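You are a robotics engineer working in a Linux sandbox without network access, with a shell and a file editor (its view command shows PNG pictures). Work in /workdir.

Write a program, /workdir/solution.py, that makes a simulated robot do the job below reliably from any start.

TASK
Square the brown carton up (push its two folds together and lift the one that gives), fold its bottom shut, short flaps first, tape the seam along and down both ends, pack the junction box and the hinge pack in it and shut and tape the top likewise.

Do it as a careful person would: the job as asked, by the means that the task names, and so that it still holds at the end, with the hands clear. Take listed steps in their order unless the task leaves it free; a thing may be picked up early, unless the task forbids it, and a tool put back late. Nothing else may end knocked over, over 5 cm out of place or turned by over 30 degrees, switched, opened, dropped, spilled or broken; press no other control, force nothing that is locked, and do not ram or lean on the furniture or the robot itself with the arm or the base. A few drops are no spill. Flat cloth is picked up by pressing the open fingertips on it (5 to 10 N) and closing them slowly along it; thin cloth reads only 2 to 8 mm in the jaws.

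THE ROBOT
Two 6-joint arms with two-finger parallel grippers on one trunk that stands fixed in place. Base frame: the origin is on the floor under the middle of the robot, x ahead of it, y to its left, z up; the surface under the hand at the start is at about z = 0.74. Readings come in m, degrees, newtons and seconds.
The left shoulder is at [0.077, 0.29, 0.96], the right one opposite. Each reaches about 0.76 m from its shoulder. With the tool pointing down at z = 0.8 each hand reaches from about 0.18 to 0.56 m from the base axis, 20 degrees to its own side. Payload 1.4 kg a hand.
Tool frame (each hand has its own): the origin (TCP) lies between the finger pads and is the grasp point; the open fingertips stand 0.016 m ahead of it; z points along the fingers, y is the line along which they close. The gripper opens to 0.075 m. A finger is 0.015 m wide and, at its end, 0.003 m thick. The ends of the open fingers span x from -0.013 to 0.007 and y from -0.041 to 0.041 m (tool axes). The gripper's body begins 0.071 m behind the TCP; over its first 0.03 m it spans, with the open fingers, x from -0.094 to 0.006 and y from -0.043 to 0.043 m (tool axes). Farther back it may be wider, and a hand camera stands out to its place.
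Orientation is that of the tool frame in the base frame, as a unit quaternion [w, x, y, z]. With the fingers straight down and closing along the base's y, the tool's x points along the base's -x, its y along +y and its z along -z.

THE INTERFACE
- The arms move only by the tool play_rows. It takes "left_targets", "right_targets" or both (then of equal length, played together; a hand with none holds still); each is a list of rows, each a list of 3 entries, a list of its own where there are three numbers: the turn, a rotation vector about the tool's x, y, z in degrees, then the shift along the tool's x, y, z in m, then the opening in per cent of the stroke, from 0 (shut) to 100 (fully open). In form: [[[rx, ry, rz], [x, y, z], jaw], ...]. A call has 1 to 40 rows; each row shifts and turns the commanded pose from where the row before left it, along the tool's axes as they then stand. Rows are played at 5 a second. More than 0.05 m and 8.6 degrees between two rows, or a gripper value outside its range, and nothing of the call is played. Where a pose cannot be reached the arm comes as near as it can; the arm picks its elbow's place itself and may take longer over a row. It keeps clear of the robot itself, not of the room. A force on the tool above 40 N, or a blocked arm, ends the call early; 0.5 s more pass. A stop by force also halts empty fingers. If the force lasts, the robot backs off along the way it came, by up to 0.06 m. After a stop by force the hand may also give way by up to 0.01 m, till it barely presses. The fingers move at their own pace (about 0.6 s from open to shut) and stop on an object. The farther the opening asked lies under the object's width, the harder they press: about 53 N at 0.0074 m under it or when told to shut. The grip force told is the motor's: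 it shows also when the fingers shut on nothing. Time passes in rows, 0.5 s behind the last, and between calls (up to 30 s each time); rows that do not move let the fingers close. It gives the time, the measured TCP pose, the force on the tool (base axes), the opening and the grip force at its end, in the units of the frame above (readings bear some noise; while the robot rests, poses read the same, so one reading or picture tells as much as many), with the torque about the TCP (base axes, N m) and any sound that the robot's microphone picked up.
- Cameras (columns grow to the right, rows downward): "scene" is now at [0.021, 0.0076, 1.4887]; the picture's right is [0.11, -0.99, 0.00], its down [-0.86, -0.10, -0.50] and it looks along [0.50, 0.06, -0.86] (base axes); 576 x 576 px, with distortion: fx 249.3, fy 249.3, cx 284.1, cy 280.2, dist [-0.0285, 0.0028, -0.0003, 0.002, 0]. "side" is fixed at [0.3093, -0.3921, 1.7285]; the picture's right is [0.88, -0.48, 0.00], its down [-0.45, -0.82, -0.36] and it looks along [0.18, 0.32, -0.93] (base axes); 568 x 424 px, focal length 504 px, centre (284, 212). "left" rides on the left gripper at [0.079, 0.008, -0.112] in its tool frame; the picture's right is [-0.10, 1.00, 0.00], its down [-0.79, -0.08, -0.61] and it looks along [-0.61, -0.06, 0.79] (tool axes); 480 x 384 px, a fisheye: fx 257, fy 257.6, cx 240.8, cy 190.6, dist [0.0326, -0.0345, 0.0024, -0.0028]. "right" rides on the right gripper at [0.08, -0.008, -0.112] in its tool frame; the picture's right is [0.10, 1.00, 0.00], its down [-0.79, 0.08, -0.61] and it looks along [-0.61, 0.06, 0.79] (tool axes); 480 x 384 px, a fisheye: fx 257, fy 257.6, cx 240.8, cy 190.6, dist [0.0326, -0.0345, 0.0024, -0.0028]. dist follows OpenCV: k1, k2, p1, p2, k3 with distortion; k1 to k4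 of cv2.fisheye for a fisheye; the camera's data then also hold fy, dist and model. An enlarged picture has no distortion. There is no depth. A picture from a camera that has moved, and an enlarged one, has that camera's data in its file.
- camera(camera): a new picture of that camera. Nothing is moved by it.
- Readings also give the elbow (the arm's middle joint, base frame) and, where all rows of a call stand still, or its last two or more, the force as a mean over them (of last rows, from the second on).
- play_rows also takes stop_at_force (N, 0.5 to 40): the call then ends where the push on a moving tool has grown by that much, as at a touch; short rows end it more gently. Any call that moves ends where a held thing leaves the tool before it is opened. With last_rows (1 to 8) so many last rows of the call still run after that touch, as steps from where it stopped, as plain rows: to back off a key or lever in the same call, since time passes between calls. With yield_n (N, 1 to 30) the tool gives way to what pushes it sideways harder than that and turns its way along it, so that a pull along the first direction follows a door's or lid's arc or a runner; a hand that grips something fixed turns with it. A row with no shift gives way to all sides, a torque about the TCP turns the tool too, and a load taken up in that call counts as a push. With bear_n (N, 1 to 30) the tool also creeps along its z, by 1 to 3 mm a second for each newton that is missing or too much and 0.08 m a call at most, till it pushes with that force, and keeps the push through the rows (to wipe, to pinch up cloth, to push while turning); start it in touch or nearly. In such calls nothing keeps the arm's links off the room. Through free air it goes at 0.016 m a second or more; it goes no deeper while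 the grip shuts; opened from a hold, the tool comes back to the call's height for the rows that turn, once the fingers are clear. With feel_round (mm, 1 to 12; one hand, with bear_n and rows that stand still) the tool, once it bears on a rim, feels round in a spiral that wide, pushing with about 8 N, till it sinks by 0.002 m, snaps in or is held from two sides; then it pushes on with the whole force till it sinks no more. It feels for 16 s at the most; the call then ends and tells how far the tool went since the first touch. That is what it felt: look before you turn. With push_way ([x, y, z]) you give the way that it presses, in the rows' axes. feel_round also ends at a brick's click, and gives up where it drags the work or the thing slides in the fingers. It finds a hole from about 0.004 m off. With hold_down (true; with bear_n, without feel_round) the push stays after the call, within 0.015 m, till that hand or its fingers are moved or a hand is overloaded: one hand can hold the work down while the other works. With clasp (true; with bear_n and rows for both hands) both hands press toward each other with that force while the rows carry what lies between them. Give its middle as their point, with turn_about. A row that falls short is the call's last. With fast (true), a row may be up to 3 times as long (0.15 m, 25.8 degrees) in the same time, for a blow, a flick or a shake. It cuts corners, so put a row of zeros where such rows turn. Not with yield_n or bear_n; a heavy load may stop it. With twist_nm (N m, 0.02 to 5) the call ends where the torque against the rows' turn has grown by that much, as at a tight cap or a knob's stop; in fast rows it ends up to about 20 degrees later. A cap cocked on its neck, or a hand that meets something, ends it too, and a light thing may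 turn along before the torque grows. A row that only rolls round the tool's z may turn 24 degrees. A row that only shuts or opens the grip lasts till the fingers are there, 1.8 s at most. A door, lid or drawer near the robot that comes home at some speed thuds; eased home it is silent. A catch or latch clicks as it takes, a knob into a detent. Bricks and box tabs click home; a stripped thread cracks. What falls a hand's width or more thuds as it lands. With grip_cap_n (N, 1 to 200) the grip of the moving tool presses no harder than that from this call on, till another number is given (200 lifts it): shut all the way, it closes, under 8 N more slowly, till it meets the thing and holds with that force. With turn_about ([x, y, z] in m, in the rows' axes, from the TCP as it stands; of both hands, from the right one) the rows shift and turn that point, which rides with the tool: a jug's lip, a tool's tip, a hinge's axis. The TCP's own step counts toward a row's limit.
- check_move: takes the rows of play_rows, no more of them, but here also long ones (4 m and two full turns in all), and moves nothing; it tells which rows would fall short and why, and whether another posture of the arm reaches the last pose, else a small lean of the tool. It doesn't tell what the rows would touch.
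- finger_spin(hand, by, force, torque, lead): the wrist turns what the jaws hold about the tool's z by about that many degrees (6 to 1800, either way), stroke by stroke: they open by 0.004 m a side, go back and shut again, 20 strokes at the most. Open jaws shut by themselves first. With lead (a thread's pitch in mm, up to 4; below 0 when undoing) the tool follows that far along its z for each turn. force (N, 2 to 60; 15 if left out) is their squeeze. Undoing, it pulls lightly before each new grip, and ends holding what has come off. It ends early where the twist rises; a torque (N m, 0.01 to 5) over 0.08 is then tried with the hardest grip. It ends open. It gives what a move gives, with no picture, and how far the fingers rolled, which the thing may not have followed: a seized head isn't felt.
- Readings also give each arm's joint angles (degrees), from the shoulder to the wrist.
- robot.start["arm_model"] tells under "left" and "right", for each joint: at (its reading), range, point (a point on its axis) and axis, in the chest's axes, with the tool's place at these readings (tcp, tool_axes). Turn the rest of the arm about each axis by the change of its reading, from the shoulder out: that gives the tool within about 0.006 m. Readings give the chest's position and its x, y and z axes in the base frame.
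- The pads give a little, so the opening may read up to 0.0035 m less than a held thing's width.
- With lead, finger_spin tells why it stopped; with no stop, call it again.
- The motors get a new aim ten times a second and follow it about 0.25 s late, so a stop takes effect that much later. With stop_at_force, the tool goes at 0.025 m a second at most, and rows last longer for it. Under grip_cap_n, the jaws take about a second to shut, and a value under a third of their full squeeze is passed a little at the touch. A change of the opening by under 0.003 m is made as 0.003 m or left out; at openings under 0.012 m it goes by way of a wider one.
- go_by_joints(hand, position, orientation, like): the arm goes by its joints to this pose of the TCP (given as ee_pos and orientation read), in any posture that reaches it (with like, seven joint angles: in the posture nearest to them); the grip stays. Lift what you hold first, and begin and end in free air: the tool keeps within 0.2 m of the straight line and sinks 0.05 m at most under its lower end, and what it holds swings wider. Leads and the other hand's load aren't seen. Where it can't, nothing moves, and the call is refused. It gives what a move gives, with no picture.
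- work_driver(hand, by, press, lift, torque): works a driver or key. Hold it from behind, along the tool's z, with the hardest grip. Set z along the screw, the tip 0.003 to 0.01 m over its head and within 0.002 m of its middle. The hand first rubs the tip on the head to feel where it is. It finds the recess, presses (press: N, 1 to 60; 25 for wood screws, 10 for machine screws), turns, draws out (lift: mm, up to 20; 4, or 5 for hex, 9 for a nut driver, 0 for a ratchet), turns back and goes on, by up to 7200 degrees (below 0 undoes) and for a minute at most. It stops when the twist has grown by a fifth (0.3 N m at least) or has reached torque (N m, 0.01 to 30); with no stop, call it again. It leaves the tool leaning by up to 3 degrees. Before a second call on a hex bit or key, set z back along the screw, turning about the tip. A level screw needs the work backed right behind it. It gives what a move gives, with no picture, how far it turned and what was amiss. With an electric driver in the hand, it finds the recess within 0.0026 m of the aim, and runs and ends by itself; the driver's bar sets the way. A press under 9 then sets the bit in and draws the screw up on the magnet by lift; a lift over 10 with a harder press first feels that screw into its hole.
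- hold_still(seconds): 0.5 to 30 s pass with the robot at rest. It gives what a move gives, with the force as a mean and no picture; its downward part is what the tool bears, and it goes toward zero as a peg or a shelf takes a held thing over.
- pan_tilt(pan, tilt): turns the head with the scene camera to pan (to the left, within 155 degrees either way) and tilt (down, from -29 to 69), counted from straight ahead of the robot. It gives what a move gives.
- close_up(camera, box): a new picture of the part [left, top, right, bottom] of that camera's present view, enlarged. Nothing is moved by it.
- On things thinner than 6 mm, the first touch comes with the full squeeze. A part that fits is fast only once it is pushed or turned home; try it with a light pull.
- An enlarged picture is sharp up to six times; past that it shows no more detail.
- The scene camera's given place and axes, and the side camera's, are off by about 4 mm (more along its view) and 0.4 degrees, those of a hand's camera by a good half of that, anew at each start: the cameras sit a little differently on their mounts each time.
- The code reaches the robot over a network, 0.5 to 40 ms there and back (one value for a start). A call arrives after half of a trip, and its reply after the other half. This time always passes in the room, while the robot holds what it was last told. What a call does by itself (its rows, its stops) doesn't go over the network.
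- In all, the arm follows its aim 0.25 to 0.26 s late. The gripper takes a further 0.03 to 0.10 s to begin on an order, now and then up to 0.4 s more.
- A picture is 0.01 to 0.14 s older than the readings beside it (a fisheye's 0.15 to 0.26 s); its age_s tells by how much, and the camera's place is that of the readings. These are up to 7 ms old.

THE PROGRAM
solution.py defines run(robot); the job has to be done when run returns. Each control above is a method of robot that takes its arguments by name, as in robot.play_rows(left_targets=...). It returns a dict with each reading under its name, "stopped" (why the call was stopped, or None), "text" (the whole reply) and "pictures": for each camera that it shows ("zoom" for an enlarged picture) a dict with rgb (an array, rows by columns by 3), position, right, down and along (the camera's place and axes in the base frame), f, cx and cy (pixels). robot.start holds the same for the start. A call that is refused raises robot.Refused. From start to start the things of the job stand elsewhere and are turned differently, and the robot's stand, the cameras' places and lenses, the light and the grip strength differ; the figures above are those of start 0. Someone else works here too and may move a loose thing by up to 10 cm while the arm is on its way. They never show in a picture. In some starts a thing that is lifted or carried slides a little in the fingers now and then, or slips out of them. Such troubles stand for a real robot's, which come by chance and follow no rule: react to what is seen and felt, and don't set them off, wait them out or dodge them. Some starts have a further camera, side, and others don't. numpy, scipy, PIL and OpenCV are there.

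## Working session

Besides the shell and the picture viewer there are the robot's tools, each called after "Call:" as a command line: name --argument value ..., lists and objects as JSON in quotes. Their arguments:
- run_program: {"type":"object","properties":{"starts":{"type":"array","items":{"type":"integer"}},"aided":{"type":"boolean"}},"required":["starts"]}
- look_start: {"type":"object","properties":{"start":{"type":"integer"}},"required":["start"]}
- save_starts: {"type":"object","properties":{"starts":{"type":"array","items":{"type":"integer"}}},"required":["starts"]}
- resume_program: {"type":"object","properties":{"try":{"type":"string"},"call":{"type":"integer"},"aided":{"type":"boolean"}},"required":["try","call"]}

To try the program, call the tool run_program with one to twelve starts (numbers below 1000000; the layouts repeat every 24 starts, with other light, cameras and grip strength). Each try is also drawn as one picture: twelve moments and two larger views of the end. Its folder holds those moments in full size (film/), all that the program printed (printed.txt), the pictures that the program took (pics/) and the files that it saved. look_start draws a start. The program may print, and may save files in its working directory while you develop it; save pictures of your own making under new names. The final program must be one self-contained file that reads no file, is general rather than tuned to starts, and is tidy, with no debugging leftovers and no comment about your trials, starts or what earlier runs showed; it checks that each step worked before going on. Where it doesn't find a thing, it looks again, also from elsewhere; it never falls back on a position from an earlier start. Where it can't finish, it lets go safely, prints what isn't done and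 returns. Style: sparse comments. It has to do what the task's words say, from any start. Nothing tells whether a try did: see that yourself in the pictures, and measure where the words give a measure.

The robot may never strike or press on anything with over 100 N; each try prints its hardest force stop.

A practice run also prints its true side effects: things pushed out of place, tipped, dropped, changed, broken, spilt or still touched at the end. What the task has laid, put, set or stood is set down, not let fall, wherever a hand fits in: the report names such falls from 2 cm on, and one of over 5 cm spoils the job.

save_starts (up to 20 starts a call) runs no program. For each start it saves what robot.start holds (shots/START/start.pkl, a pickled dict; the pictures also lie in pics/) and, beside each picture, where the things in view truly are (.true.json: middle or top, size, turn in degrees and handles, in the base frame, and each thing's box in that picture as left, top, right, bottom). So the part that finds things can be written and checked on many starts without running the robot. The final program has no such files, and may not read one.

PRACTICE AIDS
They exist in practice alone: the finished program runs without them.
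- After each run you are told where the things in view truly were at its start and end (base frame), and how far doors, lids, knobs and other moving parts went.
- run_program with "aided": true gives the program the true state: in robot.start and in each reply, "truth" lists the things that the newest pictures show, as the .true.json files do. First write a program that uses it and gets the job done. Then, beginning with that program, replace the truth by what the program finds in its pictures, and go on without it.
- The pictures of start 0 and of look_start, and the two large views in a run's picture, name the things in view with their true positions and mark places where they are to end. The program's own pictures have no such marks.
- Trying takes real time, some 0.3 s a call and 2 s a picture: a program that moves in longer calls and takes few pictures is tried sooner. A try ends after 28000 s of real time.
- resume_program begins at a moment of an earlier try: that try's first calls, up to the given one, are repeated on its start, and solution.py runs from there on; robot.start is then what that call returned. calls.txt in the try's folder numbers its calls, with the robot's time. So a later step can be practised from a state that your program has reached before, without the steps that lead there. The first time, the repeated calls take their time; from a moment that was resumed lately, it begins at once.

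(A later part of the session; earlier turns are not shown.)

```bash
cd /workdir && grep -n "" runs/143_start123/out.txt | sed -n '16,28p' | cut -c1-190; tail -22 runs/143_start123/out.txt | cut -c1-150; sed -n '1,/def crack_open/p' src/square.py | cut -c1-250
```

```text
16:[86] see [ 0.492 -0.141] -84 err [-8 1 3] [0 0 0] a 1/2 f [0 0 0 0]/[0 0 0 0]
17:[87] see [ 0.492 -0.141] -84 err [-8 1 3] [0 0 0] a 1/2 f [0 0 0 0]/[0 0 0 0]
18:90 table 44 16.4 K500,-144,821 ypr-84,1,0 a2 L11,13,-64 F-2,1,16 o0 R50,-90,-25 F-6,-1,14 o75
19:92 hook -112 1.9 R50,-93,-21 F-2,0,2 o75
20:93 hook -104 5.9 R49,-86,-17 F-3,0,2 o75
21:94 hook -94 12.9 R47,-77,-9 F-1,-1,2 o75
22:95 hook -86 18.4 R47,-70,-2 F-2,0,2 o75
23:96 rubbed R44,-57,23 F0,1,-3 o75
24:98 pinch R52,-102,-14 F2,2,-3 o0
25:!! recover the flap is not in the hand
26:[105] see [ 0.492 -0.141] -84 err [-8 1 3] [0 0 0] a 1/2 f [0 0 0 0]/[0 0 0 0]
27:[106] see [ 0.492 -0.141] -84 err [-8 1 3] [0 0 0] a 1/2 f [0 0 0 0]/[0 0 0 0]
28:109 table 44 15.9 L12,10,-64 F-2,0,14 o0 R53,-94,-26 F-7,-2,14 o74
[238] see [ 0.496 -0.139] -82 err [-8 1 3] [0 0 0] a 1/2 f [0 0 0 0]/[0 0 0 0]
[239] see [ 0.496 -0.139] -82 err [-8 1 3] [0 0 0] a 1/2 f [0 0 0 0]/[0 0 0 0]
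242 table 44 15.5 L11,14,-64 F-2,0,14 o0 R50,-90,-26 F-7,0,14 o74
244 hook -109 3.7 R52,-91,-23 F-5,0,5 o75
245 hook -102 5.3 R52,-84,-21 F-3,-1,2 o75
246 hook -93 10.5 R50,-76,-15 F-2,-1,2 o75
247 hook -84 16.6 R48,-68,-8 F-1,0,3 o75
248 rubbed R47,-56,17 F1,0,-3 o75
250 pinch R52,-100,-19 F3,0,-4 o0
!! recover the flap is not in the hand
[257] see [ 0.496 -0.139] -82 err [-8 1 3] [0 0 0] a 1/2 f [0 0 0 0]/[0 0 0 0]
[258] see [ 0.496 -0.139] -82 err [-8 1 3] [0 0 0] a 1/2 f [0 0 0 0]/[0 0 0 0]
261 table 44 15.5 K507,-141,822 ypr-81,2,0 a2 L12,10,-64 F-1,0,13 o0 R52,-92,-26 F-7,-1,15 o74
263 hook -108 3.7 R52,-93,-23 F-5,-1,6 o75
264 hook -100 5.9 R52,-85,-20 F-2,0,2 o75
265 hook -93 10.4 R51,-79,-15 F-2,0,2 o75
266 hook -83 17.3 R49,-70,-7 F-2,-1,4 o75
267 rubbed R47,-59,17 F0,1,-2 o75
269 pinch R52,-102,-18 F1,0,-2 o0
!! recover the flap is not in the hand
HALT the carton does not square up
[281] see [ 0.499 -0.137] -81 err [-8 1 3] [0 0 0] a 1/2 f [0 0 0 0]/[0 0 0 0]


class Squarer(Packer):
    """Opens the flat carton."""

    def flat(self):
        K, angle, flaps = self.carton
        yaw = heading(K[:3, 0])
        return pose((*at(K, -X * arc(SHORT / 2, angle)[0])[:2], self.z), rot(Z, yaw)), yaw, angle, flaps

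    def flat_way(self, K):
        """Steps that bring the flat carton between the hands, clear of the leaflet and the gun."""
        ring = np.array([(u, v, 0) for u in np.linspace(-0.17, 0.17, 11) for v in np.linspace(-0.12, 0.12, 9) if max(abs(u) - 0.16, abs(v) - 0.11) > 0])
        gun = self.fixtures()[1:]

        def cost(x):
            F = planar(x, self.z)
            near, left = at(inv(self.bench) @ F, [(0.055, -0.15, 0), (-0.46, 0, 0)])
            lacks = 0.045 - distance(at(F, ring), [self.leaflet]).min(), 0.05 - distance(at(F, ring), gun).min(), -near[0], left[1]
            off = np.r_[(at(F, -0.07 * X)[:2] - (0.47, self.spot[1] - 0.02)) / (0.08, 0.1), wrap(x[2] + 86) / 22]
            return np.linalg.norm(off) + (np.maximum(lacks, 0) ** 2 / vec(0.025, 0.04, 0.02, 0.04) ** 2).sum()

        way, steps = [vec(*K[:2, 3], heading(K[:3, 0]))], (np.indices((3, 3, 3)).reshape(3, -1).T - 1) * (0.01, 0.01, 3)
        while cost(best := min(way[-1] + steps, key=cost)) < cost(way[-1]) - 0.01:
            way.append(best)
        return np.array([planar(x, self.z + 0.008) for x in way])

    def slide(self, way):
        """Drags the flat carton along its way under the fingertips, as far as both hands reach."""
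        bot, solids = self.bot, self.around()
        marks = np.array([(u, v, 0) for u in np.linspace(-0.145, 0.145, 7) for v in (-0.09, -0.06, -0.03, 0.03, 0.09)])
        paths, reach = {}, {}
        for s in SIDES:
            out = carried(way, marks) - BASE[s]
            paths[s] = np.array([[tip(BASE[s] + d, down(heading(d), np.interp(np.hypot(*d[:2]), (0.3, 0.5), (10, 30)))) for d in row] for row in out])
            reach[s] = np.cumprod((ease(s, paths[s], solids[1:], 0.022) > 0.4) & (carried(inv(self.bench) @ way, marks)[..., 0] > 0.025), 0).sum(0)

        def merit(pair):
            n = min(reach[s][i] for s, i in zip(SIDES, pair))
            hands = [carried(paths[s][:n + 1:3, i], hull(0.022)[0][::2]) for s, i in zip(SIDES, pair)]
            apart = np.linalg.norm(hands[0][:, None] - hands[1][:, :, None], axis=-1).min() > 0.075
            return (apart and n >= min(len(way), 5)) * n * min(np.linalg.norm(np.diff(marks[list(pair)], axis=0)), 0.22) ** 2

        pair = max(np.ndindex(len(marks), len(marks)), key=merit)
        chosen = dict(zip(SIDES, pair)) if merit(pair) else dict(right=np.argmax(reach["right"] - np.linalg.norm(marks, axis=1) * 100))
        paths = {s: paths[s][:min(reach[s][i] for s, i in chosen.items()), i] for s, i in chosen.items()}; print("slide", len(way), {s: (marks[i][:2].round(2).tolist(), len(paths[s])) for s, i in chosen.items()})
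        self.travel(solids, dict.fromkeys(paths, 30), **{s: shifted(p[0], Z * 0.03) for s, p in paths.items()})
        travel = {s: np.linalg.norm((p[-1] - p[0])[:3, 3]) + 0.001 for s, p in paths.items()}
        press = {s: 3 + 6 * travel[s] / max(travel.values()) for s in paths}
        bot.play(**{s: bot.line(s, shifted(p[0], -Z * 0.005), pressing(s, p[0], -Z * press[s]), speed=0.07)
                    + [pressing(s, T, ((T - P)[:3, 3] * 22 - Z) * press[s]) for P, T in zip(p, p[1:])] for s, p in paths.items()}, rest=1)
        bot.play(**{s: bot.line(s, bot.hand(s), shifted(bot.hand(s), Z * 0.05)) for s in paths})
        self.travel(solids, **REST)
        self.carton = way[len(paths["right"]) - 1] @ inv(way[0]) @ self.carton[0], *self.carton[1:]

    def zones(self, way):
        return ([(F, vec(0.17, 0.12, 0.1)) for F in way[::-3]] + [(way[-1] @ pose(-X * 0.25), vec(0.1, 0.06, 0.1))]
                + [(pose(self.spot + Y * 0.03, rot(Z, yaw)), vec(0.15, 0.07, 0.1)) for yaw in range(0, 180, 45)])

    def lay_out(self):
        """Clears the goods away and brings the flat carton between the hands."""
        for n in range(3):
            zones = self.zones(self.flat_way(self.carton[0]))
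            for name in sorted(GOODS, key=lambda name: self.things[name][0][0, 3]):
                if self.parking(name, zones)[1] > (0.04 if n else 0.015):
                    self.park(name, zones)
            way = self.flat_way(self.see()[0])
            if len(way) < 5 + 2 * n and at(inv(self.bench) @ way[0], (0.055, -0.138, 0))[0] > 0 or len(way) < 2:
                return
            with self.guarded():
                self.slide(way)
            self.see()

    def take_flap(self, height):
        """The upper long flap juts over the lower short one: a finger feels for the bench, rubs the flap's edge up, and the hand shuts on it."""
        bot, solids = self.bot, self.around(*self.carton)
        C, yaw, *_ = self.flat()
        pad = vec(0, 0.0375, 0.016)
        finger = lambda v, h, lean: tip(at(C, (0.125, v, h)), down(yaw + 180, lean, yaw + 90), pad)
        lean = max(range(44, 18, -3), key=lambda lean: min(4, *(ik("right", finger(v, 0, lean))[1] for v in (-0.13, -0.1))))
        felt = lambda: at(inv(C) @ bot.hand("right"), pad)[2]
        L, _ = attitude("left", [(at(C, (0.085, 0.025, h)), solids + body(finger(-0.1, 0.02, lean))) for h in (0.05, 0.016)], like=down(-60, 45))
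        hold = lambda h: touch(at(C, (0.085, 0.025, h)), Z, L)
        self.travel(solids, dict(left=0, right=100), left=hold(0.04), right=finger(-0.126, 0.03, lean))
        bot.play(left=bot.line("left", hold(0.01), pressing("left", hold(0.01), -Z * 12), speed=0.08))
        for h in (-0.004, -0.008, -0.012):
            bot.go("right", finger(-0.126, h, lean), speed=0.025, rest=1); st(f"table {lean} {felt() * 1000:.1f}", *SIDES)
            if bot.force("right")[2] > 6:
                break
        height += felt() + 0.00012 * bot.force("right")[2]
        bot.go("right", finger(-0.133, height + 0.008, lean), finger(-0.126, height, lean), speed=0.04)
        aim = finger(-0.115, height, lean)
        up = -aim[:3, 1]
        for force in (0, 1, 2, 3):
            bot.go("right", pressing("right", aim, up * force, pad), speed=0.04); st(f"hook {at(inv(C) @ bot.hand('right'), pad)[1] * 1000:.0f} {(felt() - height) * 1000:.1f}", "right")
            aim = aim @ pose(Z * np.clip(0.8 * (felt() - height), -0.003, 0.0015))
        v, h = arc(FLAP, 56 - lean)
        aim = shifted(aim, C[:3, 1] * (FLAP - v) + Z * h)
        bot.go("right", pressing("right", aim, up * 4.5, pad), speed=0.03); st("rubbed", "right")
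        aim = aim @ pose(Y * at(inv(aim) @ C, (0, -CREASES[0], 0)))
        bot.go("right", pressing("right", aim, up * 5), jaw=0, speed=0.03, rest=4, grip_cap_n=50)
        bot.go("right", shifted(aim, Z * 0.012), speed=0.06, rest=1); st("pinch", "right")
        bot.go("left", hold(0.01), hold(0.05))

    def crack_open(self):
```

```bash
cd /workdir; cmp solution.py final_136.py && echo clean; head -16 runs/143_start123/out.txt | cut -c1-220; echo; for d in runs/143* runs/135*; do echo "$d $(grep -m1 -B1 ' table ' $d/out.txt | head -1 | grep -o 'err \[[^]]*\]') $(grep -m4 ' hook ' $d/out.txt | awk '{printf "%s/%s ",$3,$4}') misses $(grep -c 'flap is not in the hand' $d/out.txt)"; done
```

```text
clean
calib [300, 162, 326, 157, 232, 73, 257, 73, 265, 69, 99, 67, 68, 37, 83, 48, 199, 66, 115, 41] [1.3 3.3] z 0.7499 [array([-0.1, -0. , -0.6,  2.1, -0.2,  3.2]), array([-0.3, -0. , -0.2, 10.5, -2.1, -1.4])]
spot [ 0.5    -0.04    0.7499] [ 0.5    -0.04    0.7499]
[44] see [ 0.526 -0.191] -80 err [-8 1 3] [ 0 0 -1] a 1/2 f [0 0 0 0]/[0 0 0 0]
grasp 1.17 0 (0, 6, 0)
50 taken K533,-192,821 ypr-80,0,0 a2 f0,0,0,0,0,0,0,0 L-310,4,-58 F0,0,1 o54
54 down L-481,64,-54 F0,0,0 o54
grasp -0.02 0 (0, 36, 0)
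draw left 0.0 [ 0.     -0.0225  0.016 ] [ 0.48 -0.13 -0.87]
63 hinge pack 594,157,764 -89.0 0 pad -10,-2,14 F 1,0,5 
64 hinge pack 510,177,764 -90.0 0 pad -20,3,14 F 4,-1,4 
grasp 1.04 0 (0, 24, 0)
71 taken L-360,32,-65 F0,0,2 o50
75 down L-365,126,-64 F0,0,2 o50
[81] see [ 0.526 -0.191] -80 err [-8 1 3] [0 0 0] a 1/2 f [0 0 0 0]/[0 0 0 0]
slide 9 {'left': ([-0.14, -0.09], 9), 'right': ([0.0, 0.09], 9)}
[86] see [ 0.492 -0.141] -84 err [-8 1 3] [0 0 0] a 1/2 f [0 0 0 0]/[0 0 0 0]

runs/143_start120 err [ 4 -6 -4] -116/0.0 -114/0.9 -113/1.5 -112/2.0  misses 0
runs/143_start123 err [-8 1 3] -112/1.9 -104/5.9 -94/12.9 -86/18.4  misses 10
runs/143_start124 err [ 1 5 -3] -114/0.3 -112/1.0 -112/1.4 -111/1.6  misses 0
runs/143_start126 err [-1 3 -7] -115/0.5 -114/1.1 -113/1.4 -113/1.8  misses 0
runs/143_start128 err [-5 0 -1] -115/-0.8 -112/1.9 -111/1.9 -111/2.9  misses 0
runs/143_start131 err [ 1 -1 -8] -114/1.7 -112/0.9 -111/0.2 -110/0.6  misses 0
runs/143_start133 err [13 0 -4] -115/-0.7 -114/0.1 -113/0.5 -113/0.7  misses 0
runs/143_start140 err [ 5 2 -4] -114/0.1 -112/1.2 -112/1.5 -111/1.4  misses 0
runs/135_start132 err [ 4 0 -4] -114/0.7 -112/1.8 -112/2.0 -111/1.1  misses 0
runs/135_start133 err [13 0 -5] -115/-0.5 -114/0.0 -113/0.3 -113/0.9  misses 0
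runs/135_start134 err [ 0 -1 -3] -116/0.1 -114/1.2 -114/1.4 -113/1.4  misses 0
runs/135_start135 err [-9 -2 1] -114/0.8 -113/1.4 -112/0.7 -111/1.2  misses 0
runs/135_start136 err [-6 3 2] -114/1.7 -112/1.1 -111/1.7 -110/1.7  misses 0
runs/135_start137 err [-1 3 -2] -114/0.4 -113/1.0 -113/1.2 -112/1.2  misses 0
runs/135_start138 err [ 3 1 -6] -115/-0.3 -113/0.1 -113/0.2 -112/0.4  misses 0
runs/135_start140 err [ 6 2 -4] -114/0.5 -113/1.1 -112/1.2 -112/1.5  misses 0
runs/135_start145 err [-4 2 -4] -116/0.7 -115/2.0 -114/2.4 -112/3.1  misses 0
runs/135_start148 err [ 2 6 -4] -115/0.6 -114/1.0 -113/1.7 -112/2.1  misses 0
runs/135_start150 err [ 1 4 -4] -114/-0.5 -113/0.3 -112/1.1 -112/1.5  misses 0
runs/135_start154 err [ 5 0 -5] -114/-0.0 -112/0.2 -112/0.5 -111/0.6  misses 0
```

```bash
cd /workdir && cat src/square.py
```

```text
class Squarer(Packer):
    """Opens the flat carton."""

    def flat(self):
        K, angle, flaps = self.carton
        yaw = heading(K[:3, 0])
        return pose((*at(K, -X * arc(SHORT / 2, angle)[0])[:2], self.z), rot(Z, yaw)), yaw, angle, flaps

    def flat_way(self, K):
        """Steps that bring the flat carton between the hands, clear of the leaflet and the gun."""
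        ring = np.array([(u, v, 0) for u in np.linspace(-0.17, 0.17, 11) for v in np.linspace(-0.12, 0.12, 9) if max(abs(u) - 0.16, abs(v) - 0.11) > 0])
        gun = self.fixtures()[1:]

        def cost(x):
            F = planar(x, self.z)
            near, left = at(inv(self.bench) @ F, [(0.055, -0.15, 0), (-0.46, 0, 0)])
            lacks = 0.045 - distance(at(F, ring), [self.leaflet]).min(), 0.05 - distance(at(F, ring), gun).min(), -near[0], left[1]
            off = np.r_[(at(F, -0.07 * X)[:2] - (0.47, self.spot[1] - 0.02)) / (0.08, 0.1), wrap(x[2] + 86) / 22]
            return np.linalg.norm(off) + (np.maximum(lacks, 0) ** 2 / vec(0.025, 0.04, 0.02, 0.04) ** 2).sum()

        way, steps = [vec(*K[:2, 3], heading(K[:3, 0]))], (np.indices((3, 3, 3)).reshape(3, -1).T - 1) * (0.01, 0.01, 3)
        while cost(best := min(way[-1] + steps, key=cost)) < cost(way[-1]) - 0.01:
            way.append(best)
        return np.array([planar(x, self.z + 0.008) for x in way])

    def slide(self, way):
        """Drags the flat carton along its way under the fingertips, as far as both hands reach."""
        bot, solids = self.bot, self.around()
        marks = np.array([(u, v, 0) for u in np.linspace(-0.145, 0.145, 7) for v in (-0.09, -0.06, -0.03, 0.03, 0.09)])
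        paths, reach = {}, {}
        for s in SIDES:
            out = carried(way, marks) - BASE[s]
            paths[s] = np.array([[tip(BASE[s] + d, down(heading(d), np.interp(np.hypot(*d[:2]), (0.3, 0.5), (10, 30)))) for d in row] for row in out])
            reach[s] = np.cumprod((ease(s, paths[s], solids[1:], 0.022) > 0.4) & (carried(inv(self.bench) @ way, marks)[..., 0] > 0.025), 0).sum(0)

        def merit(pair):
            n = min(reach[s][i] for s, i in zip(SIDES, pair))
            hands = [carried(paths[s][:n + 1:3, i], hull(0.022)[0][::2]) for s, i in zip(SIDES, pair)]
            apart = np.linalg.norm(hands[0][:, None] - hands[1][:, :, None], axis=-1).min() > 0.075
            return (apart and n >= min(len(way), 5)) * n * min(np.linalg.norm(np.diff(marks[list(pair)], axis=0)), 0.22) ** 2

        pair = max(np.ndindex(len(marks), len(marks)), key=merit)
        chosen = dict(zip(SIDES, pair)) if merit(pair) else dict(right=np.argmax(reach["right"] - np.linalg.norm(marks, axis=1) * 100))
        paths = {s: paths[s][:min(reach[s][i] for s, i in chosen.items()), i] for s, i in chosen.items()}; print("slide", len(way), {s: (marks[i][:2].round(2).tolist(), len(paths[s])) for s, i in chosen.items()})
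        self.travel(solids, dict.fromkeys(paths, 30), **{s: shifted(p[0], Z * 0.03) for s, p in paths.items()})
        travel = {s: np.linalg.norm((p[-1] - p[0])[:3, 3]) + 0.001 for s, p in paths.items()}
        press = {s: 3 + 6 * travel[s] / max(travel.values()) for s in paths}
        bot.play(**{s: bot.line(s, shifted(p[0], -Z * 0.005), pressing(s, p[0], -Z * press[s]), speed=0.07)
                    + [pressing(s, T, ((T - P)[:3, 3] * 22 - Z) * press[s]) for P, T in zip(p, p[1:])] for s, p in paths.items()}, rest=1)
        bot.play(**{s: bot.line(s, bot.hand(s), shifted(bot.hand(s), Z * 0.05)) for s in paths})
        self.travel(solids, **REST)
        self.carton = way[len(paths["right"]) - 1] @ inv(way[0]) @ self.carton[0], *self.carton[1:]

    def zones(self, way):
        return ([(F, vec(0.17, 0.12, 0.1)) for F in way[::-3]] + [(way[-1] @ pose(-X * 0.25), vec(0.1, 0.06, 0.1))]
                + [(pose(self.spot + Y * 0.03, rot(Z, yaw)), vec(0.15, 0.07, 0.1)) for yaw in range(0, 180, 45)])

    def lay_out(self):
        """Clears the goods away and brings the flat carton between the hands."""
        for n in range(3):
            zones = self.zones(self.flat_way(self.carton[0]))
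            for name in sorted(GOODS, key=lambda name: self.things[name][0][0, 3]):
                if self.parking(name, zones)[1] > (0.04 if n else 0.015):
                    self.park(name, zones)
            way = self.flat_way(self.see()[0])
            if len(way) < 5 + 2 * n and at(inv(self.bench) @ way[0], (0.055, -0.138, 0))[0] > 0 or len(way) < 2:
                return
            with self.guarded():
                self.slide(way)
            self.see()

    def take_flap(self, height):
        """The upper long flap juts over the lower short one: a finger feels for the bench, rubs the flap's edge up, and the hand shuts on it."""
        bot, solids = self.bot, self.around(*self.carton)
        C, yaw, *_ = self.flat()
        pad = vec(0, 0.0375, 0.016)
        finger = lambda v, h, lean: tip(at(C, (0.125, v, h)), down(yaw + 180, lean, yaw + 90), pad)
        lean = max(range(44, 18, -3), key=lambda lean: min(4, *(ik("right", finger(v, 0, lean))[1] for v in (-0.13, -0.1))))
        felt = lambda: at(inv(C) @ bot.hand("right"), pad)[2]
        L, _ = attitude("left", [(at(C, (0.085, 0.025, h)), solids + body(finger(-0.1, 0.02, lean))) for h in (0.05, 0.016)], like=down(-60, 45))
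        hold = lambda h: touch(at(C, (0.085, 0.025, h)), Z, L)
        self.travel(solids, dict(left=0, right=100), left=hold(0.04), right=finger(-0.126, 0.03, lean))
        bot.play(left=bot.line("left", hold(0.01), pressing("left", hold(0.01), -Z * 12), speed=0.08))
        for h in (-0.004, -0.008, -0.012):
            bot.go("right", finger(-0.126, h, lean), speed=0.025, rest=1); st(f"table {lean} {felt() * 1000:.1f}", *SIDES)
            if bot.force("right")[2] > 6:
                break
        height += felt() + 0.00012 * bot.force("right")[2]
        bot.go("right", finger(-0.133, height + 0.008, lean), finger(-0.126, height, lean), speed=0.04)
        aim = finger(-0.115, height, lean)
        up = -aim[:3, 1]
        for force in (0, 1, 2, 3):
            bot.go("right", pressing("right", aim, up * force, pad), speed=0.04); st(f"hook {at(inv(C) @ bot.hand('right'), pad)[1] * 1000:.0f} {(felt() - height) * 1000:.1f}", "right")
            aim = aim @ pose(Z * np.clip(0.8 * (felt() - height), -0.003, 0.0015))
        v, h = arc(FLAP, 56 - lean)
        aim = shifted(aim, C[:3, 1] * (FLAP - v) + Z * h)
        bot.go("right", pressing("right", aim, up * 4.5, pad), speed=0.03); st("rubbed", "right")
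        aim = aim @ pose(Y * at(inv(aim) @ C, (0, -CREASES[0], 0)))
        bot.go("right", pressing("right", aim, up * 5), jaw=0, speed=0.03, rest=4, grip_cap_n=50)
        bot.go("right", shifted(aim, Z * 0.012), speed=0.06, rest=1); st("pinch", "right")
        bot.go("left", hold(0.01), hold(0.05))

    def crack_open(self):
        """Lifts the upper wall by its flap, level, while the left hand holds the left fold down."""
        bot, way = self.bot, self.flat_way(self.carton[0])
        moves = way @ inv(way[0])
        moves = moves[:1 + np.cumprod(ik("right", moves[1:] @ bot.cmd["right"])[1] > 3).sum()]
        self.travel(self.around(), left=REST["left"])
        bot.play(right=moves @ bot.cmd["right"]); st(f"moved {len(moves)}/{len(way)}")
        self.carton = moves[-1] @ self.carton[0], *self.carton[1:]
        A = pressing("right", bot.cmd["right"], Z * 2)
        C, yaw, *_ = self.flat()
        L = reaching("left", down(yaw + 80, 32, -45), at(C, (-0.085, -0.02, 0.06)))
        stop = lambda h: tip(at(C, (-0.085, -0.02, h)), L)
        opened = lambda a, force=0: pressing("right", shifted(A, C[:3, :3] @ (rot(Y, -a) @ X - X) * SHORT), C[:3, :3] @ rot(Y, -0.7 * a) @ Z * force)
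        self.move(left=stop(0.05))
        bot.go("left", stop(0.005), speed=0.05)
        bot.go("right", *[opened(a, 3.8) for a in (15, 30, 45)], speed=0.05, rest=2); st("lifted", "right")
        bot.go("right", pressing("right", opened(30), A[:3, 1] * 3), speed=0.06); st("lowered", "right")
        bot.grip("right", 70)
        bot.play(left=bot.line("left", stop(0.06)), right=bot.line("right", shifted(bot.hand("right"), -C[:3, 1] * 0.03 + Z * 0.01))); st("free")

    def push_folds(self, seconds):
        """Pushes the right fold, between the open fingers, toward the left one and holds it well past square, since it springs back."""
        bot = self.bot
        C, yaw, angle, _ = self.flat()
        U, pad = C[:3, 0], vec(0, -0.025, 0.016)
        L = reaching("left", down(yaw + 90, 52, yaw + 20), at(C, (-0.1, -0.01, 0.05)))
        R = reaching("right", down(yaw + 90, 33, yaw + 180), at(C, (0.24, -0.01, 0.09)), at(C, (0.15, -0.01, 0.19)))
        stop = lambda gap, force=0.0: pressing("left", tip(at(C, (-0.104 - gap, -0.01, 0.002 + gap / 4)), L), (U - 0.3 * Z) * force)

        def push(a, force=0.0, gap=0.0):
            u, h = np.subtract(arc(SHORT, a), arc(0.028, max(a, 57)))
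            way = rot(C[:3, 1], -np.interp(a, (0, 30, 90, 110, 130), (0, 15, 42, 50, 76))) @ -U
            return pressing("right", tip(at(C, (0.103 + u + gap, -0.01, 0.004 + h)), R, pad), way * force, pad)

        self.travel(self.around(*self.carton), dict(left=0, right=67), left=shifted(stop(0.025), Z * 0.025), right=shifted(push(angle, gap=0.02), Z * 0.02))
        bot.play(left=bot.line("left", stop(0.012), stop(0, 2), speed=0.05), right=bot.line("right", push(angle, gap=0.012), push(angle), speed=0.05)); st("ready", *SIDES)
        angles = np.arange(angle, 137, 3)
        bot.play(left=[stop(0, 3) if a < 122 else stop((a - 122) * 0.006) for a in angles],
                 right=[push(a, 3) for a in angles] + [push(136, 6)], rest=round(seconds * 5)); st("top", *SIDES)
        bot.play(right=[push(a) for a in range(135, 84, -6)] + [shifted(push(85, gap=0.02), Z * 0.03)]); st("free")

    def square(self):
        def check(angle):
            K, before, flaps = self.carton
            self.carton = K @ pose(X * (arc(SHORT / 2, angle)[0] - arc(SHORT / 2, before)[0])), angle, flaps
            self.rest()
            return self.see(self.carton, (K, before, flaps))[1]

        height = 0.003
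        for n in tries(10, "the carton does not square up"):
            with self.guarded():
                if self.see()[1] > 10:
                    self.push_folds(6 + n // 2)
                    if check(88) > 86:
                        return
                    continue
                self.lay_out()
                self.take_flap(height)
                caught = self.bot.opening("right")
                if not 0.001 < caught < 0.0055:
                    height = np.clip(height + np.sign(caught - 0.003) * 0.0015, 0, 0.006)
                    raise Stopped("the flap is not in the hand")
                self.crack_open()
                self.carton[2][2] = -15
                check(25)
```

```bash
cd /workdir && cat exp/e74.py && cat exp/e59.py && cat tools/mk.py && sed -n 1,120p runs/143_start123/out.txt | cut -c1-220
```

```text
def run(robot):
    b,j=begin(robot)
    try:
        j.see(); j.restore_gun(); print("RESTORED"); j.see(); j.tape_half(); print("DONE")
    except Halt as e: print('HALT',e); j.recover(); j.see()
    finally:
        robot.pan_tilt(pan=120,tilt=0)

def run(robot):
    b,j=begin(robot)
    try:
        for name,step in j.steps():
            step(); print("DONE",name,b.robot.n,round(b.last["clock"]))
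        j.stand_back(); j.see()
    except Halt as e: print('HALT',e); j.recover(); j.see()
    finally:
        robot.pan_tilt(pan=120,tilt=0)
#!/usr/bin/env python3
"""mk.py exp.py [run_dir call]...: builds solution.py for an experiment"""
import sys,pickle,glob
src=''.join(open(f'/workdir/src/{n}.py').read() for n in ('kin','eye','box','plan','bot','job','move','goods','square','turn','shut','tape','work','dev'))
E=[]
for p,n in zip(sys.argv[2::2],sys.argv[3::2]):
    log=pickle.load(open(sorted(glob.glob(f'/workdir/runs/{p}*'))[0]+'/log.pkl','rb'))
    e=[l for l in log if l['n']<=int(n)][-1]
    nxt=[l for l in log if l['n']>int(n)]
    E.append(dict(e,n=int(n),r=list(e['r']['left_ee_pos'])+list(e['r']['right_ee_pos'])))
if E: src+='\nRESUMES=pickle.loads(%r)\n'%pickle.dumps(E)
open('/workdir/solution.py','w').write(src+open(sys.argv[1]).read()+'\nrun=quiet(run)\n')
calib [300, 162, 326, 157, 232, 73, 257, 73, 265, 69, 99, 67, 68, 37, 83, 48, 199, 66, 115, 41] [1.3 3.3] z 0.7499 [array([-0.1, -0. , -0.6,  2.1, -0.2,  3.2]), array([-0.3, -0. , -0.2, 10.5, -2.1, -1.4])]
spot [ 0.5    -0.04    0.7499] [ 0.5    -0.04    0.7499]
[44] see [ 0.526 -0.191] -80 err [-8 1 3] [ 0 0 -1] a 1/2 f [0 0 0 0]/[0 0 0 0]
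grasp 1.17 0 (0, 6, 0)
50 taken K533,-192,821 ypr-80,0,0 a2 f0,0,0,0,0,0,0,0 L-310,4,-58 F0,0,1 o54
54 down L-481,64,-54 F0,0,0 o54
grasp -0.02 0 (0, 36, 0)
draw left 0.0 [ 0.     -0.0225  0.016 ] [ 0.48 -0.13 -0.87]
63 hinge pack 594,157,764 -89.0 0 pad -10,-2,14 F 1,0,5 
64 hinge pack 510,177,764 -90.0 0 pad -20,3,14 F 4,-1,4 
grasp 1.04 0 (0, 24, 0)
71 taken L-360,32,-65 F0,0,2 o50
75 down L-365,126,-64 F0,0,2 o50
[81] see [ 0.526 -0.191] -80 err [-8 1 3] [0 0 0] a 1/2 f [0 0 0 0]/[0 0 0 0]
slide 9 {'left': ([-0.14, -0.09], 9), 'right': ([0.0, 0.09], 9)}
[86] see [ 0.492 -0.141] -84 err [-8 1 3] [0 0 0] a 1/2 f [0 0 0 0]/[0 0 0 0]
[87] see [ 0.492 -0.141] -84 err [-8 1 3] [0 0 0] a 1/2 f [0 0 0 0]/[0 0 0 0]
90 table 44 16.4 K500,-144,821 ypr-84,1,0 a2 L11,13,-64 F-2,1,16 o0 R50,-90,-25 F-6,-1,14 o75
92 hook -112 1.9 R50,-93,-21 F-2,0,2 o75
93 hook -104 5.9 R49,-86,-17 F-3,0,2 o75
94 hook -94 12.9 R47,-77,-9 F-1,-1,2 o75
95 hook -86 18.4 R47,-70,-2 F-2,0,2 o75
96 rubbed R44,-57,23 F0,1,-3 o75
98 pinch R52,-102,-14 F2,2,-3 o0
!! recover the flap is not in the hand
[105] see [ 0.492 -0.141] -84 err [-8 1 3] [0 0 0] a 1/2 f [0 0 0 0]/[0 0 0 0]
[106] see [ 0.492 -0.141] -84 err [-8 1 3] [0 0 0] a 1/2 f [0 0 0 0]/[0 0 0 0]
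109 table 44 15.9 L12,10,-64 F-2,0,14 o0 R53,-94,-26 F-7,-2,14 o74
111 hook -113 2.6 R51,-95,-23 F-2,0,2 o75
112 hook -103 6.1 R51,-86,-18 F-2,0,2 o75
113 hook -94 11.9 R49,-78,-12 F-2,-1,2 o75
114 hook -86 17.7 R47,-70,-5 F-3,0,2 o75
115 rubbed R45,-58,19 F-1,0,-2 o75
117 pinch R53,-102,-15 F2,1,-3 o0
!! recover the flap is not in the hand
[124] see [ 0.493 -0.141] -84 err [-8 1 3] [0 0 0] a 1/2 f [0 0 0 0]/[0 0 0 0]
[125] see [ 0.493 -0.141] -84 err [-8 1 3] [0 0 0] a 1/2 f [0 0 0 0]/[0 0 0 0]
128 table 44 15.9 L12,11,-64 F-2,1,14 o0 R51,-91,-26 F-8,-1,15 o74
130 hook -112 3.5 R52,-94,-23 F-6,-1,5 o75
131 hook -104 7.1 R52,-86,-19 F-3,0,2 o75
132 hook -94 11.5 R49,-77,-13 F-3,0,2 o75
133 hook -85 18.2 R48,-69,-6 F-2,0,2 o75
134 rubbed R46,-57,18 F0,0,-3 o75
136 pinch R53,-101,-16 F0,1,-2 o0
!! recover the flap is not in the hand
[143] see [ 0.493 -0.141] -84 err [-8 1 3] [0 0 0] a 1/2 f [0 0 0 0]/[0 0 0 0]
[144] see [ 0.493 -0.141] -84 err [-8 1 3] [0 0 0] a 1/2 f [0 0 0 0]/[0 0 0 0]
147 table 44 15.8 L11,12,-64 F-2,0,15 o0 R51,-90,-26 F-7,0,15 o75
149 hook -111 3.5 R52,-92,-23 F-4,0,6 o75
150 hook -102 6.9 R52,-85,-19 F-1,0,2 o75
151 hook -93 11.8 R49,-76,-13 F-2,0,2 o75
152 hook -85 17.7 R48,-69,-6 F-2,-1,3 o75
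153 rubbed R45,-57,19 F-1,0,-3 o75
155 pinch R53,-100,-15 F1,1,-3 o0
!! recover the flap is not in the hand
[162] see [ 0.493 -0.141] -84 err [-8 1 3] [0 0 0] a 1/2 f [0 0 0 0]/[0 0 0 0]
[163] see [ 0.493 -0.141] -84 err [-8 1 3] [0 0 0] a 1/2 f [0 0 0 0]/[0 0 0 0]
166 table 44 16.3 L10,12,-64 F-3,1,14 o0 R51,-90,-25 F-6,0,13 o75
168 hook -110 3.3 R52,-92,-23 F-4,0,4 o75
169 hook -103 6.2 R51,-85,-20 F-2,0,1 o75
170 hook -93 11.9 R50,-76,-13 F-2,1,1 o75
171 hook -85 17.2 R48,-69,-7 F-2,-1,2 o75
172 rubbed R47,-58,17 F-1,0,-3 o75
174 pinch R54,-100,-17 F3,1,-3 o0
!! recover the flap is not in the hand
[181] see [ 0.494 -0.141] -83 err [-8 1 3] [0 0 0] a 1/2 f [0 0 0 0]/[0 0 0 0]
[182] see [ 0.494 -0.141] -83 err [-8 1 3] [0 0 0] a 1/2 f [0 0 0 0]/[0 0 0 0]
185 table 44 16.0 L12,12,-64 F-1,0,14 o0 R50,-90,-26 F-7,-1,15 o74
187 hook -110 3.1 K502,-141,821 ypr-83,0,0 a2 R52,-92,-23 F-5,0,6 o75
188 hook -104 4.7 R53,-86,-21 F-2,0,2 o75
189 hook -93 11.2 R50,-76,-14 F-2,0,2 o75
190 hook -84 17.0 R48,-68,-7 F-3,0,2 o75
191 rubbed R46,-57,16 F0,0,-3 o75
193 pinch R53,-99,-16 F1,0,-3 o0
!! recover the flap is not in the hand
[200] see [ 0.494 -0.14 ] -83 err [-8 1 3] [0 0 0] a 1/2 f [0 0 0 0]/[0 0 0 0]
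[201] see [ 0.494 -0.14 ] -83 err [-8 1 3] [0 0 0] a 1/2 f [0 0 0 0]/[0 0 0 0]
204 table 44 15.4 L11,12,-64 F-1,1,16 o0 R51,-91,-26 F-7,-1,15 o74
206 hook -109 3.8 R52,-91,-23 F-6,0,6 o75
207 hook -102 5.9 R53,-84,-20 F-3,0,2 o75
208 hook -93 11.5 R51,-76,-14 F-2,0,2 o75
209 hook -84 16.8 R48,-68,-8 F-2,0,2 o75
210 rubbed R47,-56,17 F0,1,-2 o75
212 pinch R54,-100,-18 F1,1,-3 o0
!! recover the flap is not in the hand
[219] see [ 0.494 -0.14 ] -83 err [-8 1 3] [0 0 0] a 1/2 f [0 0 0 0]/[0 0 0 0]
[220] see [ 0.494 -0.14 ] -83 err [-8 1 3] [0 0 0] a 1/2 f [0 0 0 0]/[0 0 0 0]
223 table 44 15.8 L11,12,-64 F-2,0,15 o0 R51,-91,-26 F-7,-1,15 o75
225 hook -109 3.5 R52,-93,-23 F-5,-1,4 o75
226 hook -103 6.0 R52,-87,-20 F-2,1,2 o75
227 hook -93 11.2 R50,-78,-14 F-2,0,2 o75
228 hook -84 16.9 R49,-70,-7 F-2,-1,1 o75
229 rubbed R48,-58,17 F0,0,-4 o75
231 pinch R54,-102,-17 F2,0,-2 o0
!! recover the flap is not in the hand
[238] see [ 0.496 -0.139] -82 err [-8 1 3] [0 0 0] a 1/2 f [0 0 0 0]/[0 0 0 0]
[239] see [ 0.496 -0.139] -82 err [-8 1 3] [0 0 0] a 1/2 f [0 0 0 0]/[0 0 0 0]
242 table 44 15.5 L11,14,-64 F-2,0,14 o0 R50,-90,-26 F-7,0,14 o74
244 hook -109 3.7 R52,-91,-23 F-5,0,5 o75
245 hook -102 5.3 R52,-84,-21 F-3,-1,2 o75
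246 hook -93 10.5 R50,-76,-15 F-2,-1,2 o75
247 hook -84 16.6 R48,-68,-8 F-1,0,3 o75
248 rubbed R47,-56,17 F1,0,-3 o75
250 pinch R52,-100,-19 F3,0,-4 o0
!! recover the flap is not in the hand
[257] see [ 0.496 -0.139] -82 err [-8 1 3] [0 0 0] a 1/2 f [0 0 0 0]/[0 0 0 0]
[258] see [ 0.496 -0.139] -82 err [-8 1 3] [0 0 0] a 1/2 f [0 0 0 0]/[0 0 0 0]
261 table 44 15.5 K507,-141,822 ypr-81,2,0 a2 L12,10,-64 F-1,0,13 o0 R52,-92,-26 F-7,-1,15 o74
263 hook -108 3.7 R52,-93,-23 F-5,-1,6 o75
264 hook -100 5.9 R52,-85,-20 F-2,0,2 o75
265 hook -93 10.4 R51,-79,-15 F-2,0,2 o75
266 hook -83 17.3 R49,-70,-7 F-2,-1,4 o75
267 rubbed R47,-59,17 F0,1,-2 o75
269 pinch R52,-102,-18 F1,0,-2 o0
!! recover the flap is not in the hand
HALT the carton does not square up
[281] see [ 0.499 -0.137] -81 err [-8 1 3] [0 0 0] a 1/2 f [0 0 0 0]/[0 0 0 0]
```

```bash
cd /workdir && ls runs/143_start123/ runs/143_start123/film | head -40; for d in runs/143_start*; do echo $d; grep -m1 calib $d/out.txt | sed 's/.*z 0/z 0/' | cut -c1-200; grep -E "table|hook|rubbed|pinch" $d/out.txt | head -7 | cut -c1-150; done
```

```text
runs/143_start123/:
calls.txt
film
film.png
log.pkl
out.txt
pics
printed.txt
see044.pkl
see081.pkl
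see086.pkl
see087.pkl
see105.pkl
see106.pkl
see124.pkl
see125.pkl
see143.pkl
see144.pkl
see162.pkl
see163.pkl
see181.pkl
see182.pkl
see200.pkl
see201.pkl
see219.pkl
see220.pkl
see238.pkl
see239.pkl
see257.pkl
see258.pkl
see281.pkl
solution.py

runs/143_start123/film:
00_0s.png
01_22s.png
02_50s.png
03_69s.png
04_94s.png
05_131s.png
runs/143_start120
z 0.7444 [array([ 0.5,  0.2, -1.2, -1.4,  1.7, -3.8]), array([-0.7, -0.2,  0. ,  0.8, -0. , -1.6])]
84 table 44 -0.4 K475,-138,822 ypr-88,0,0 a2 L18,28,-67 F-2,0,14 o0 R62,-98,-51 F-7,0,11 o74
86 hook -116 0.0 R58,-85,-47 F-2,0,1 o74
87 hook -114 0.9 R59,-84,-46 F-2,0,0 o75
88 hook -113 1.5 R60,-83,-46 F-4,0,-2 o75
89 hook -112 2.0 R60,-82,-45 F-5,-2,1 o75
90 rubbed f0,0,-9,0,1,0,0,0 R60,-80,-36 F-4,0,-6 o75
92 pinch K489,-134,823 ypr-87,0,-1 a2 f0,0,-40,0,1,1,-1,-1 R58,-93,-28 F7,1,-8 o2
runs/143_start123
z 0.7499 [array([-0.1, -0. , -0.6,  2.1, -0.2,  3.2]), array([-0.3, -0. , -0.2, 10.5, -2.1, -1.4])]
90 table 44 16.4 K500,-144,821 ypr-84,1,0 a2 L11,13,-64 F-2,1,16 o0 R50,-90,-25 F-6,-1,14 o75
92 hook -112 1.9 R50,-93,-21 F-2,0,2 o75
93 hook -104 5.9 R49,-86,-17 F-3,0,2 o75
94 hook -94 12.9 R47,-77,-9 F-1,-1,2 o75
95 hook -86 18.4 R47,-70,-2 F-2,0,2 o75
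96 rubbed R44,-57,23 F0,1,-3 o75
98 pinch R52,-102,-14 F2,2,-3 o0
runs/143_start124
z 0.739 [array([ 1.1, -0.6, -0.7,  2.9,  0.7,  0.1]), array([-0. , -0.2, -0.2, -1.8, -1.4, -1.9])]
69 table 44 0.9 K493,-103,816 ypr-74,0,0 a2 L9,22,-67 F-2,0,15 o0 R54,-101,-50 F-8,-2,13 o75
71 hook -114 0.3 R49,-84,-45 F-1,-1,1 o75
72 hook -112 1.0 R49,-83,-44 F-2,2,-2 o75
73 hook -112 1.4 R49,-83,-44 F-3,0,-1 o75
74 hook -111 1.6 R49,-82,-43 F-6,-2,-1 o75
75 rubbed f0,0,-8,0,0,0,0,0 R50,-81,-34 F-4,0,-6 o75
77 pinch K508,-99,819 ypr-71,0,-4 a2 f0,0,-27,0,4,0,-3,-3 R48,-101,-36 F5,2,-8 o3
runs/143_start126
z 0.7359 [array([ 0.2, -0.3, -0.5,  4.2, -1.9,  2.6]), array([ 0.7,  0.1, -0.1, -1.7,  1. , -0.8])]
108 table 44 2.7 K491,-129,816 ypr-81,0,0 a2 L9,21,-73 F-2,2,15 o0 R54,-104,-51 F-13,1,20 o75
110 hook -115 0.5 R52,-88,-46 F-2,-1,1 o75
111 hook -114 1.1 R52,-87,-45 F-2,0,0 o75
112 hook -113 1.4 R52,-87,-45 F-4,1,0 o75
113 hook -113 1.8 R52,-86,-44 F-6,-1,2 o75
114 rubbed f0,0,-8,0,0,0,0,0 R52,-85,-35 F-6,-1,-5 o75
116 pinch K507,-125,820 ypr-78,0,-5 a2 f0,0,-22,0,5,4,-4,-4 R50,-108,-43 F7,1,-9 o3
runs/143_start128
z 0.7375 [array([ 1. , -0.2, -0.5,  4.1,  2.7, -1.9]), array([ 0.3, -0.1, -0.1,  1.8,  0.8,  1.7])]
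96 table 44 0.7 K484,2,812 ypr-75,0,0 a2 L9,14,-68 F1,0,16 o0 R56,-107,-48 F-4,0,7 o75
98 hook -115 -0.8 R53,-92,-44 F-2,-2,2 o75
99 hook -112 1.9 R53,-90,-42 F-2,0,-4 o75
100 hook -111 1.9 R53,-89,-42 F-2,-1,-2 o75
101 hook -111 2.9 R53,-89,-40 F-5,-1,0 o75
102 rubbed f0,0,-8,0,0,0,0,0 R54,-87,-31 F-4,-1,-4 o75
104 pinch K501,7,814 ypr-73,0,-3 a2 f0,0,-35,0,3,0,-2,-2 R50,-103,-28 F6,3,-6 o3
runs/143_start131
z 0.7308 [array([ 0.2, -0.3, -0.4, -1.2, -0.6, -1.5]), array([ 0.3, -0.1, -0.2, -0.6,  0.8, -2.7])]
103 table 38 3.4 K448,-145,813 ypr-92,0,0 a2 L12,23,-73 F0,0,15 o0 R60,-99,-55 F-8,2,18 o75
105 hook -114 1.7 R54,-84,-48 F-2,-1,1 o75
106 hook -112 0.9 R54,-82,-49 F-2,-1,2 o75
107 hook -111 0.2 R54,-81,-50 F-3,-2,2 o75
108 hook -110 0.6 R54,-81,-49 F-4,1,0 o75
109 rubbed f0,0,-14,0,1,0,-1,-1 R55,-79,-31 F-4,2,-6 o75
111 pinch K459,-145,814 ypr-91,0,-2 a2 f0,0,-38,0,2,0,-1,-1 R53,-96,-28 F5,1,-8 o3
runs/143_start133
z 0.7392 [array([ 0.2, -0. , -1.2, -1.4, -0.8, -0. ]), array([-0.3, -0.1,  0.1, -2.5, -0.3, -1.6])]
69 table 44 -1.5 K469,-131,817 ypr-82,0,0 a2 L12,35,-70 F-2,1,15 o0 R58,-93,-53 F-11,0,17 o74
71 hook -115 -0.7 R55,-75,-49 F-3,0,2 o75
72 hook -114 0.1 R55,-74,-48 F-1,0,-3 o75
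73 hook -113 0.5 R55,-74,-47 F-2,0,-3 o75
74 hook -113 0.7 R55,-74,-47 F-4,-1,-3 o75
75 rubbed f0,0,-10,0,1,0,0,-1 R55,-73,-35 F-4,0,-7 o75
77 pinch K479,-130,818 ypr-81,0,-2 a2 f0,0,-38,0,2,0,-2,-2 R54,-85,-29 F5,2,-7 o3
runs/143_start140
z 0.734 [array([ 0.6, -0.5, -0.5,  1.2,  0.1, -2.3]), array([ 0.1, -0.2, -0.3, -0.8, -1. , -5. ])]
96 table 44 1.4 K477,-131,812 ypr-89,0,0 a2 L7,25,-68 F-1,2,15 o0 R58,-97,-50 F-7,1,13 o74
98 hook -114 0.1 R52,-82,-46 F-3,-1,2 o75
99 hook -112 1.2 R51,-80,-45 F-2,-1,-2 o75
100 hook -112 1.5 R51,-80,-44 F-4,0,0 o75
101 hook -111 1.4 R51,-79,-44 F-5,1,0 o75
102 rubbed f0,0,-9,0,0,0,0,0 R52,-78,-33 F-5,1,-5 o75
104 pinch K492,-131,815 ypr-86,0,-4 a2 f0,0,-26,0,4,4,-3,-3 R51,-99,-38 F5,1,-7 o3
```

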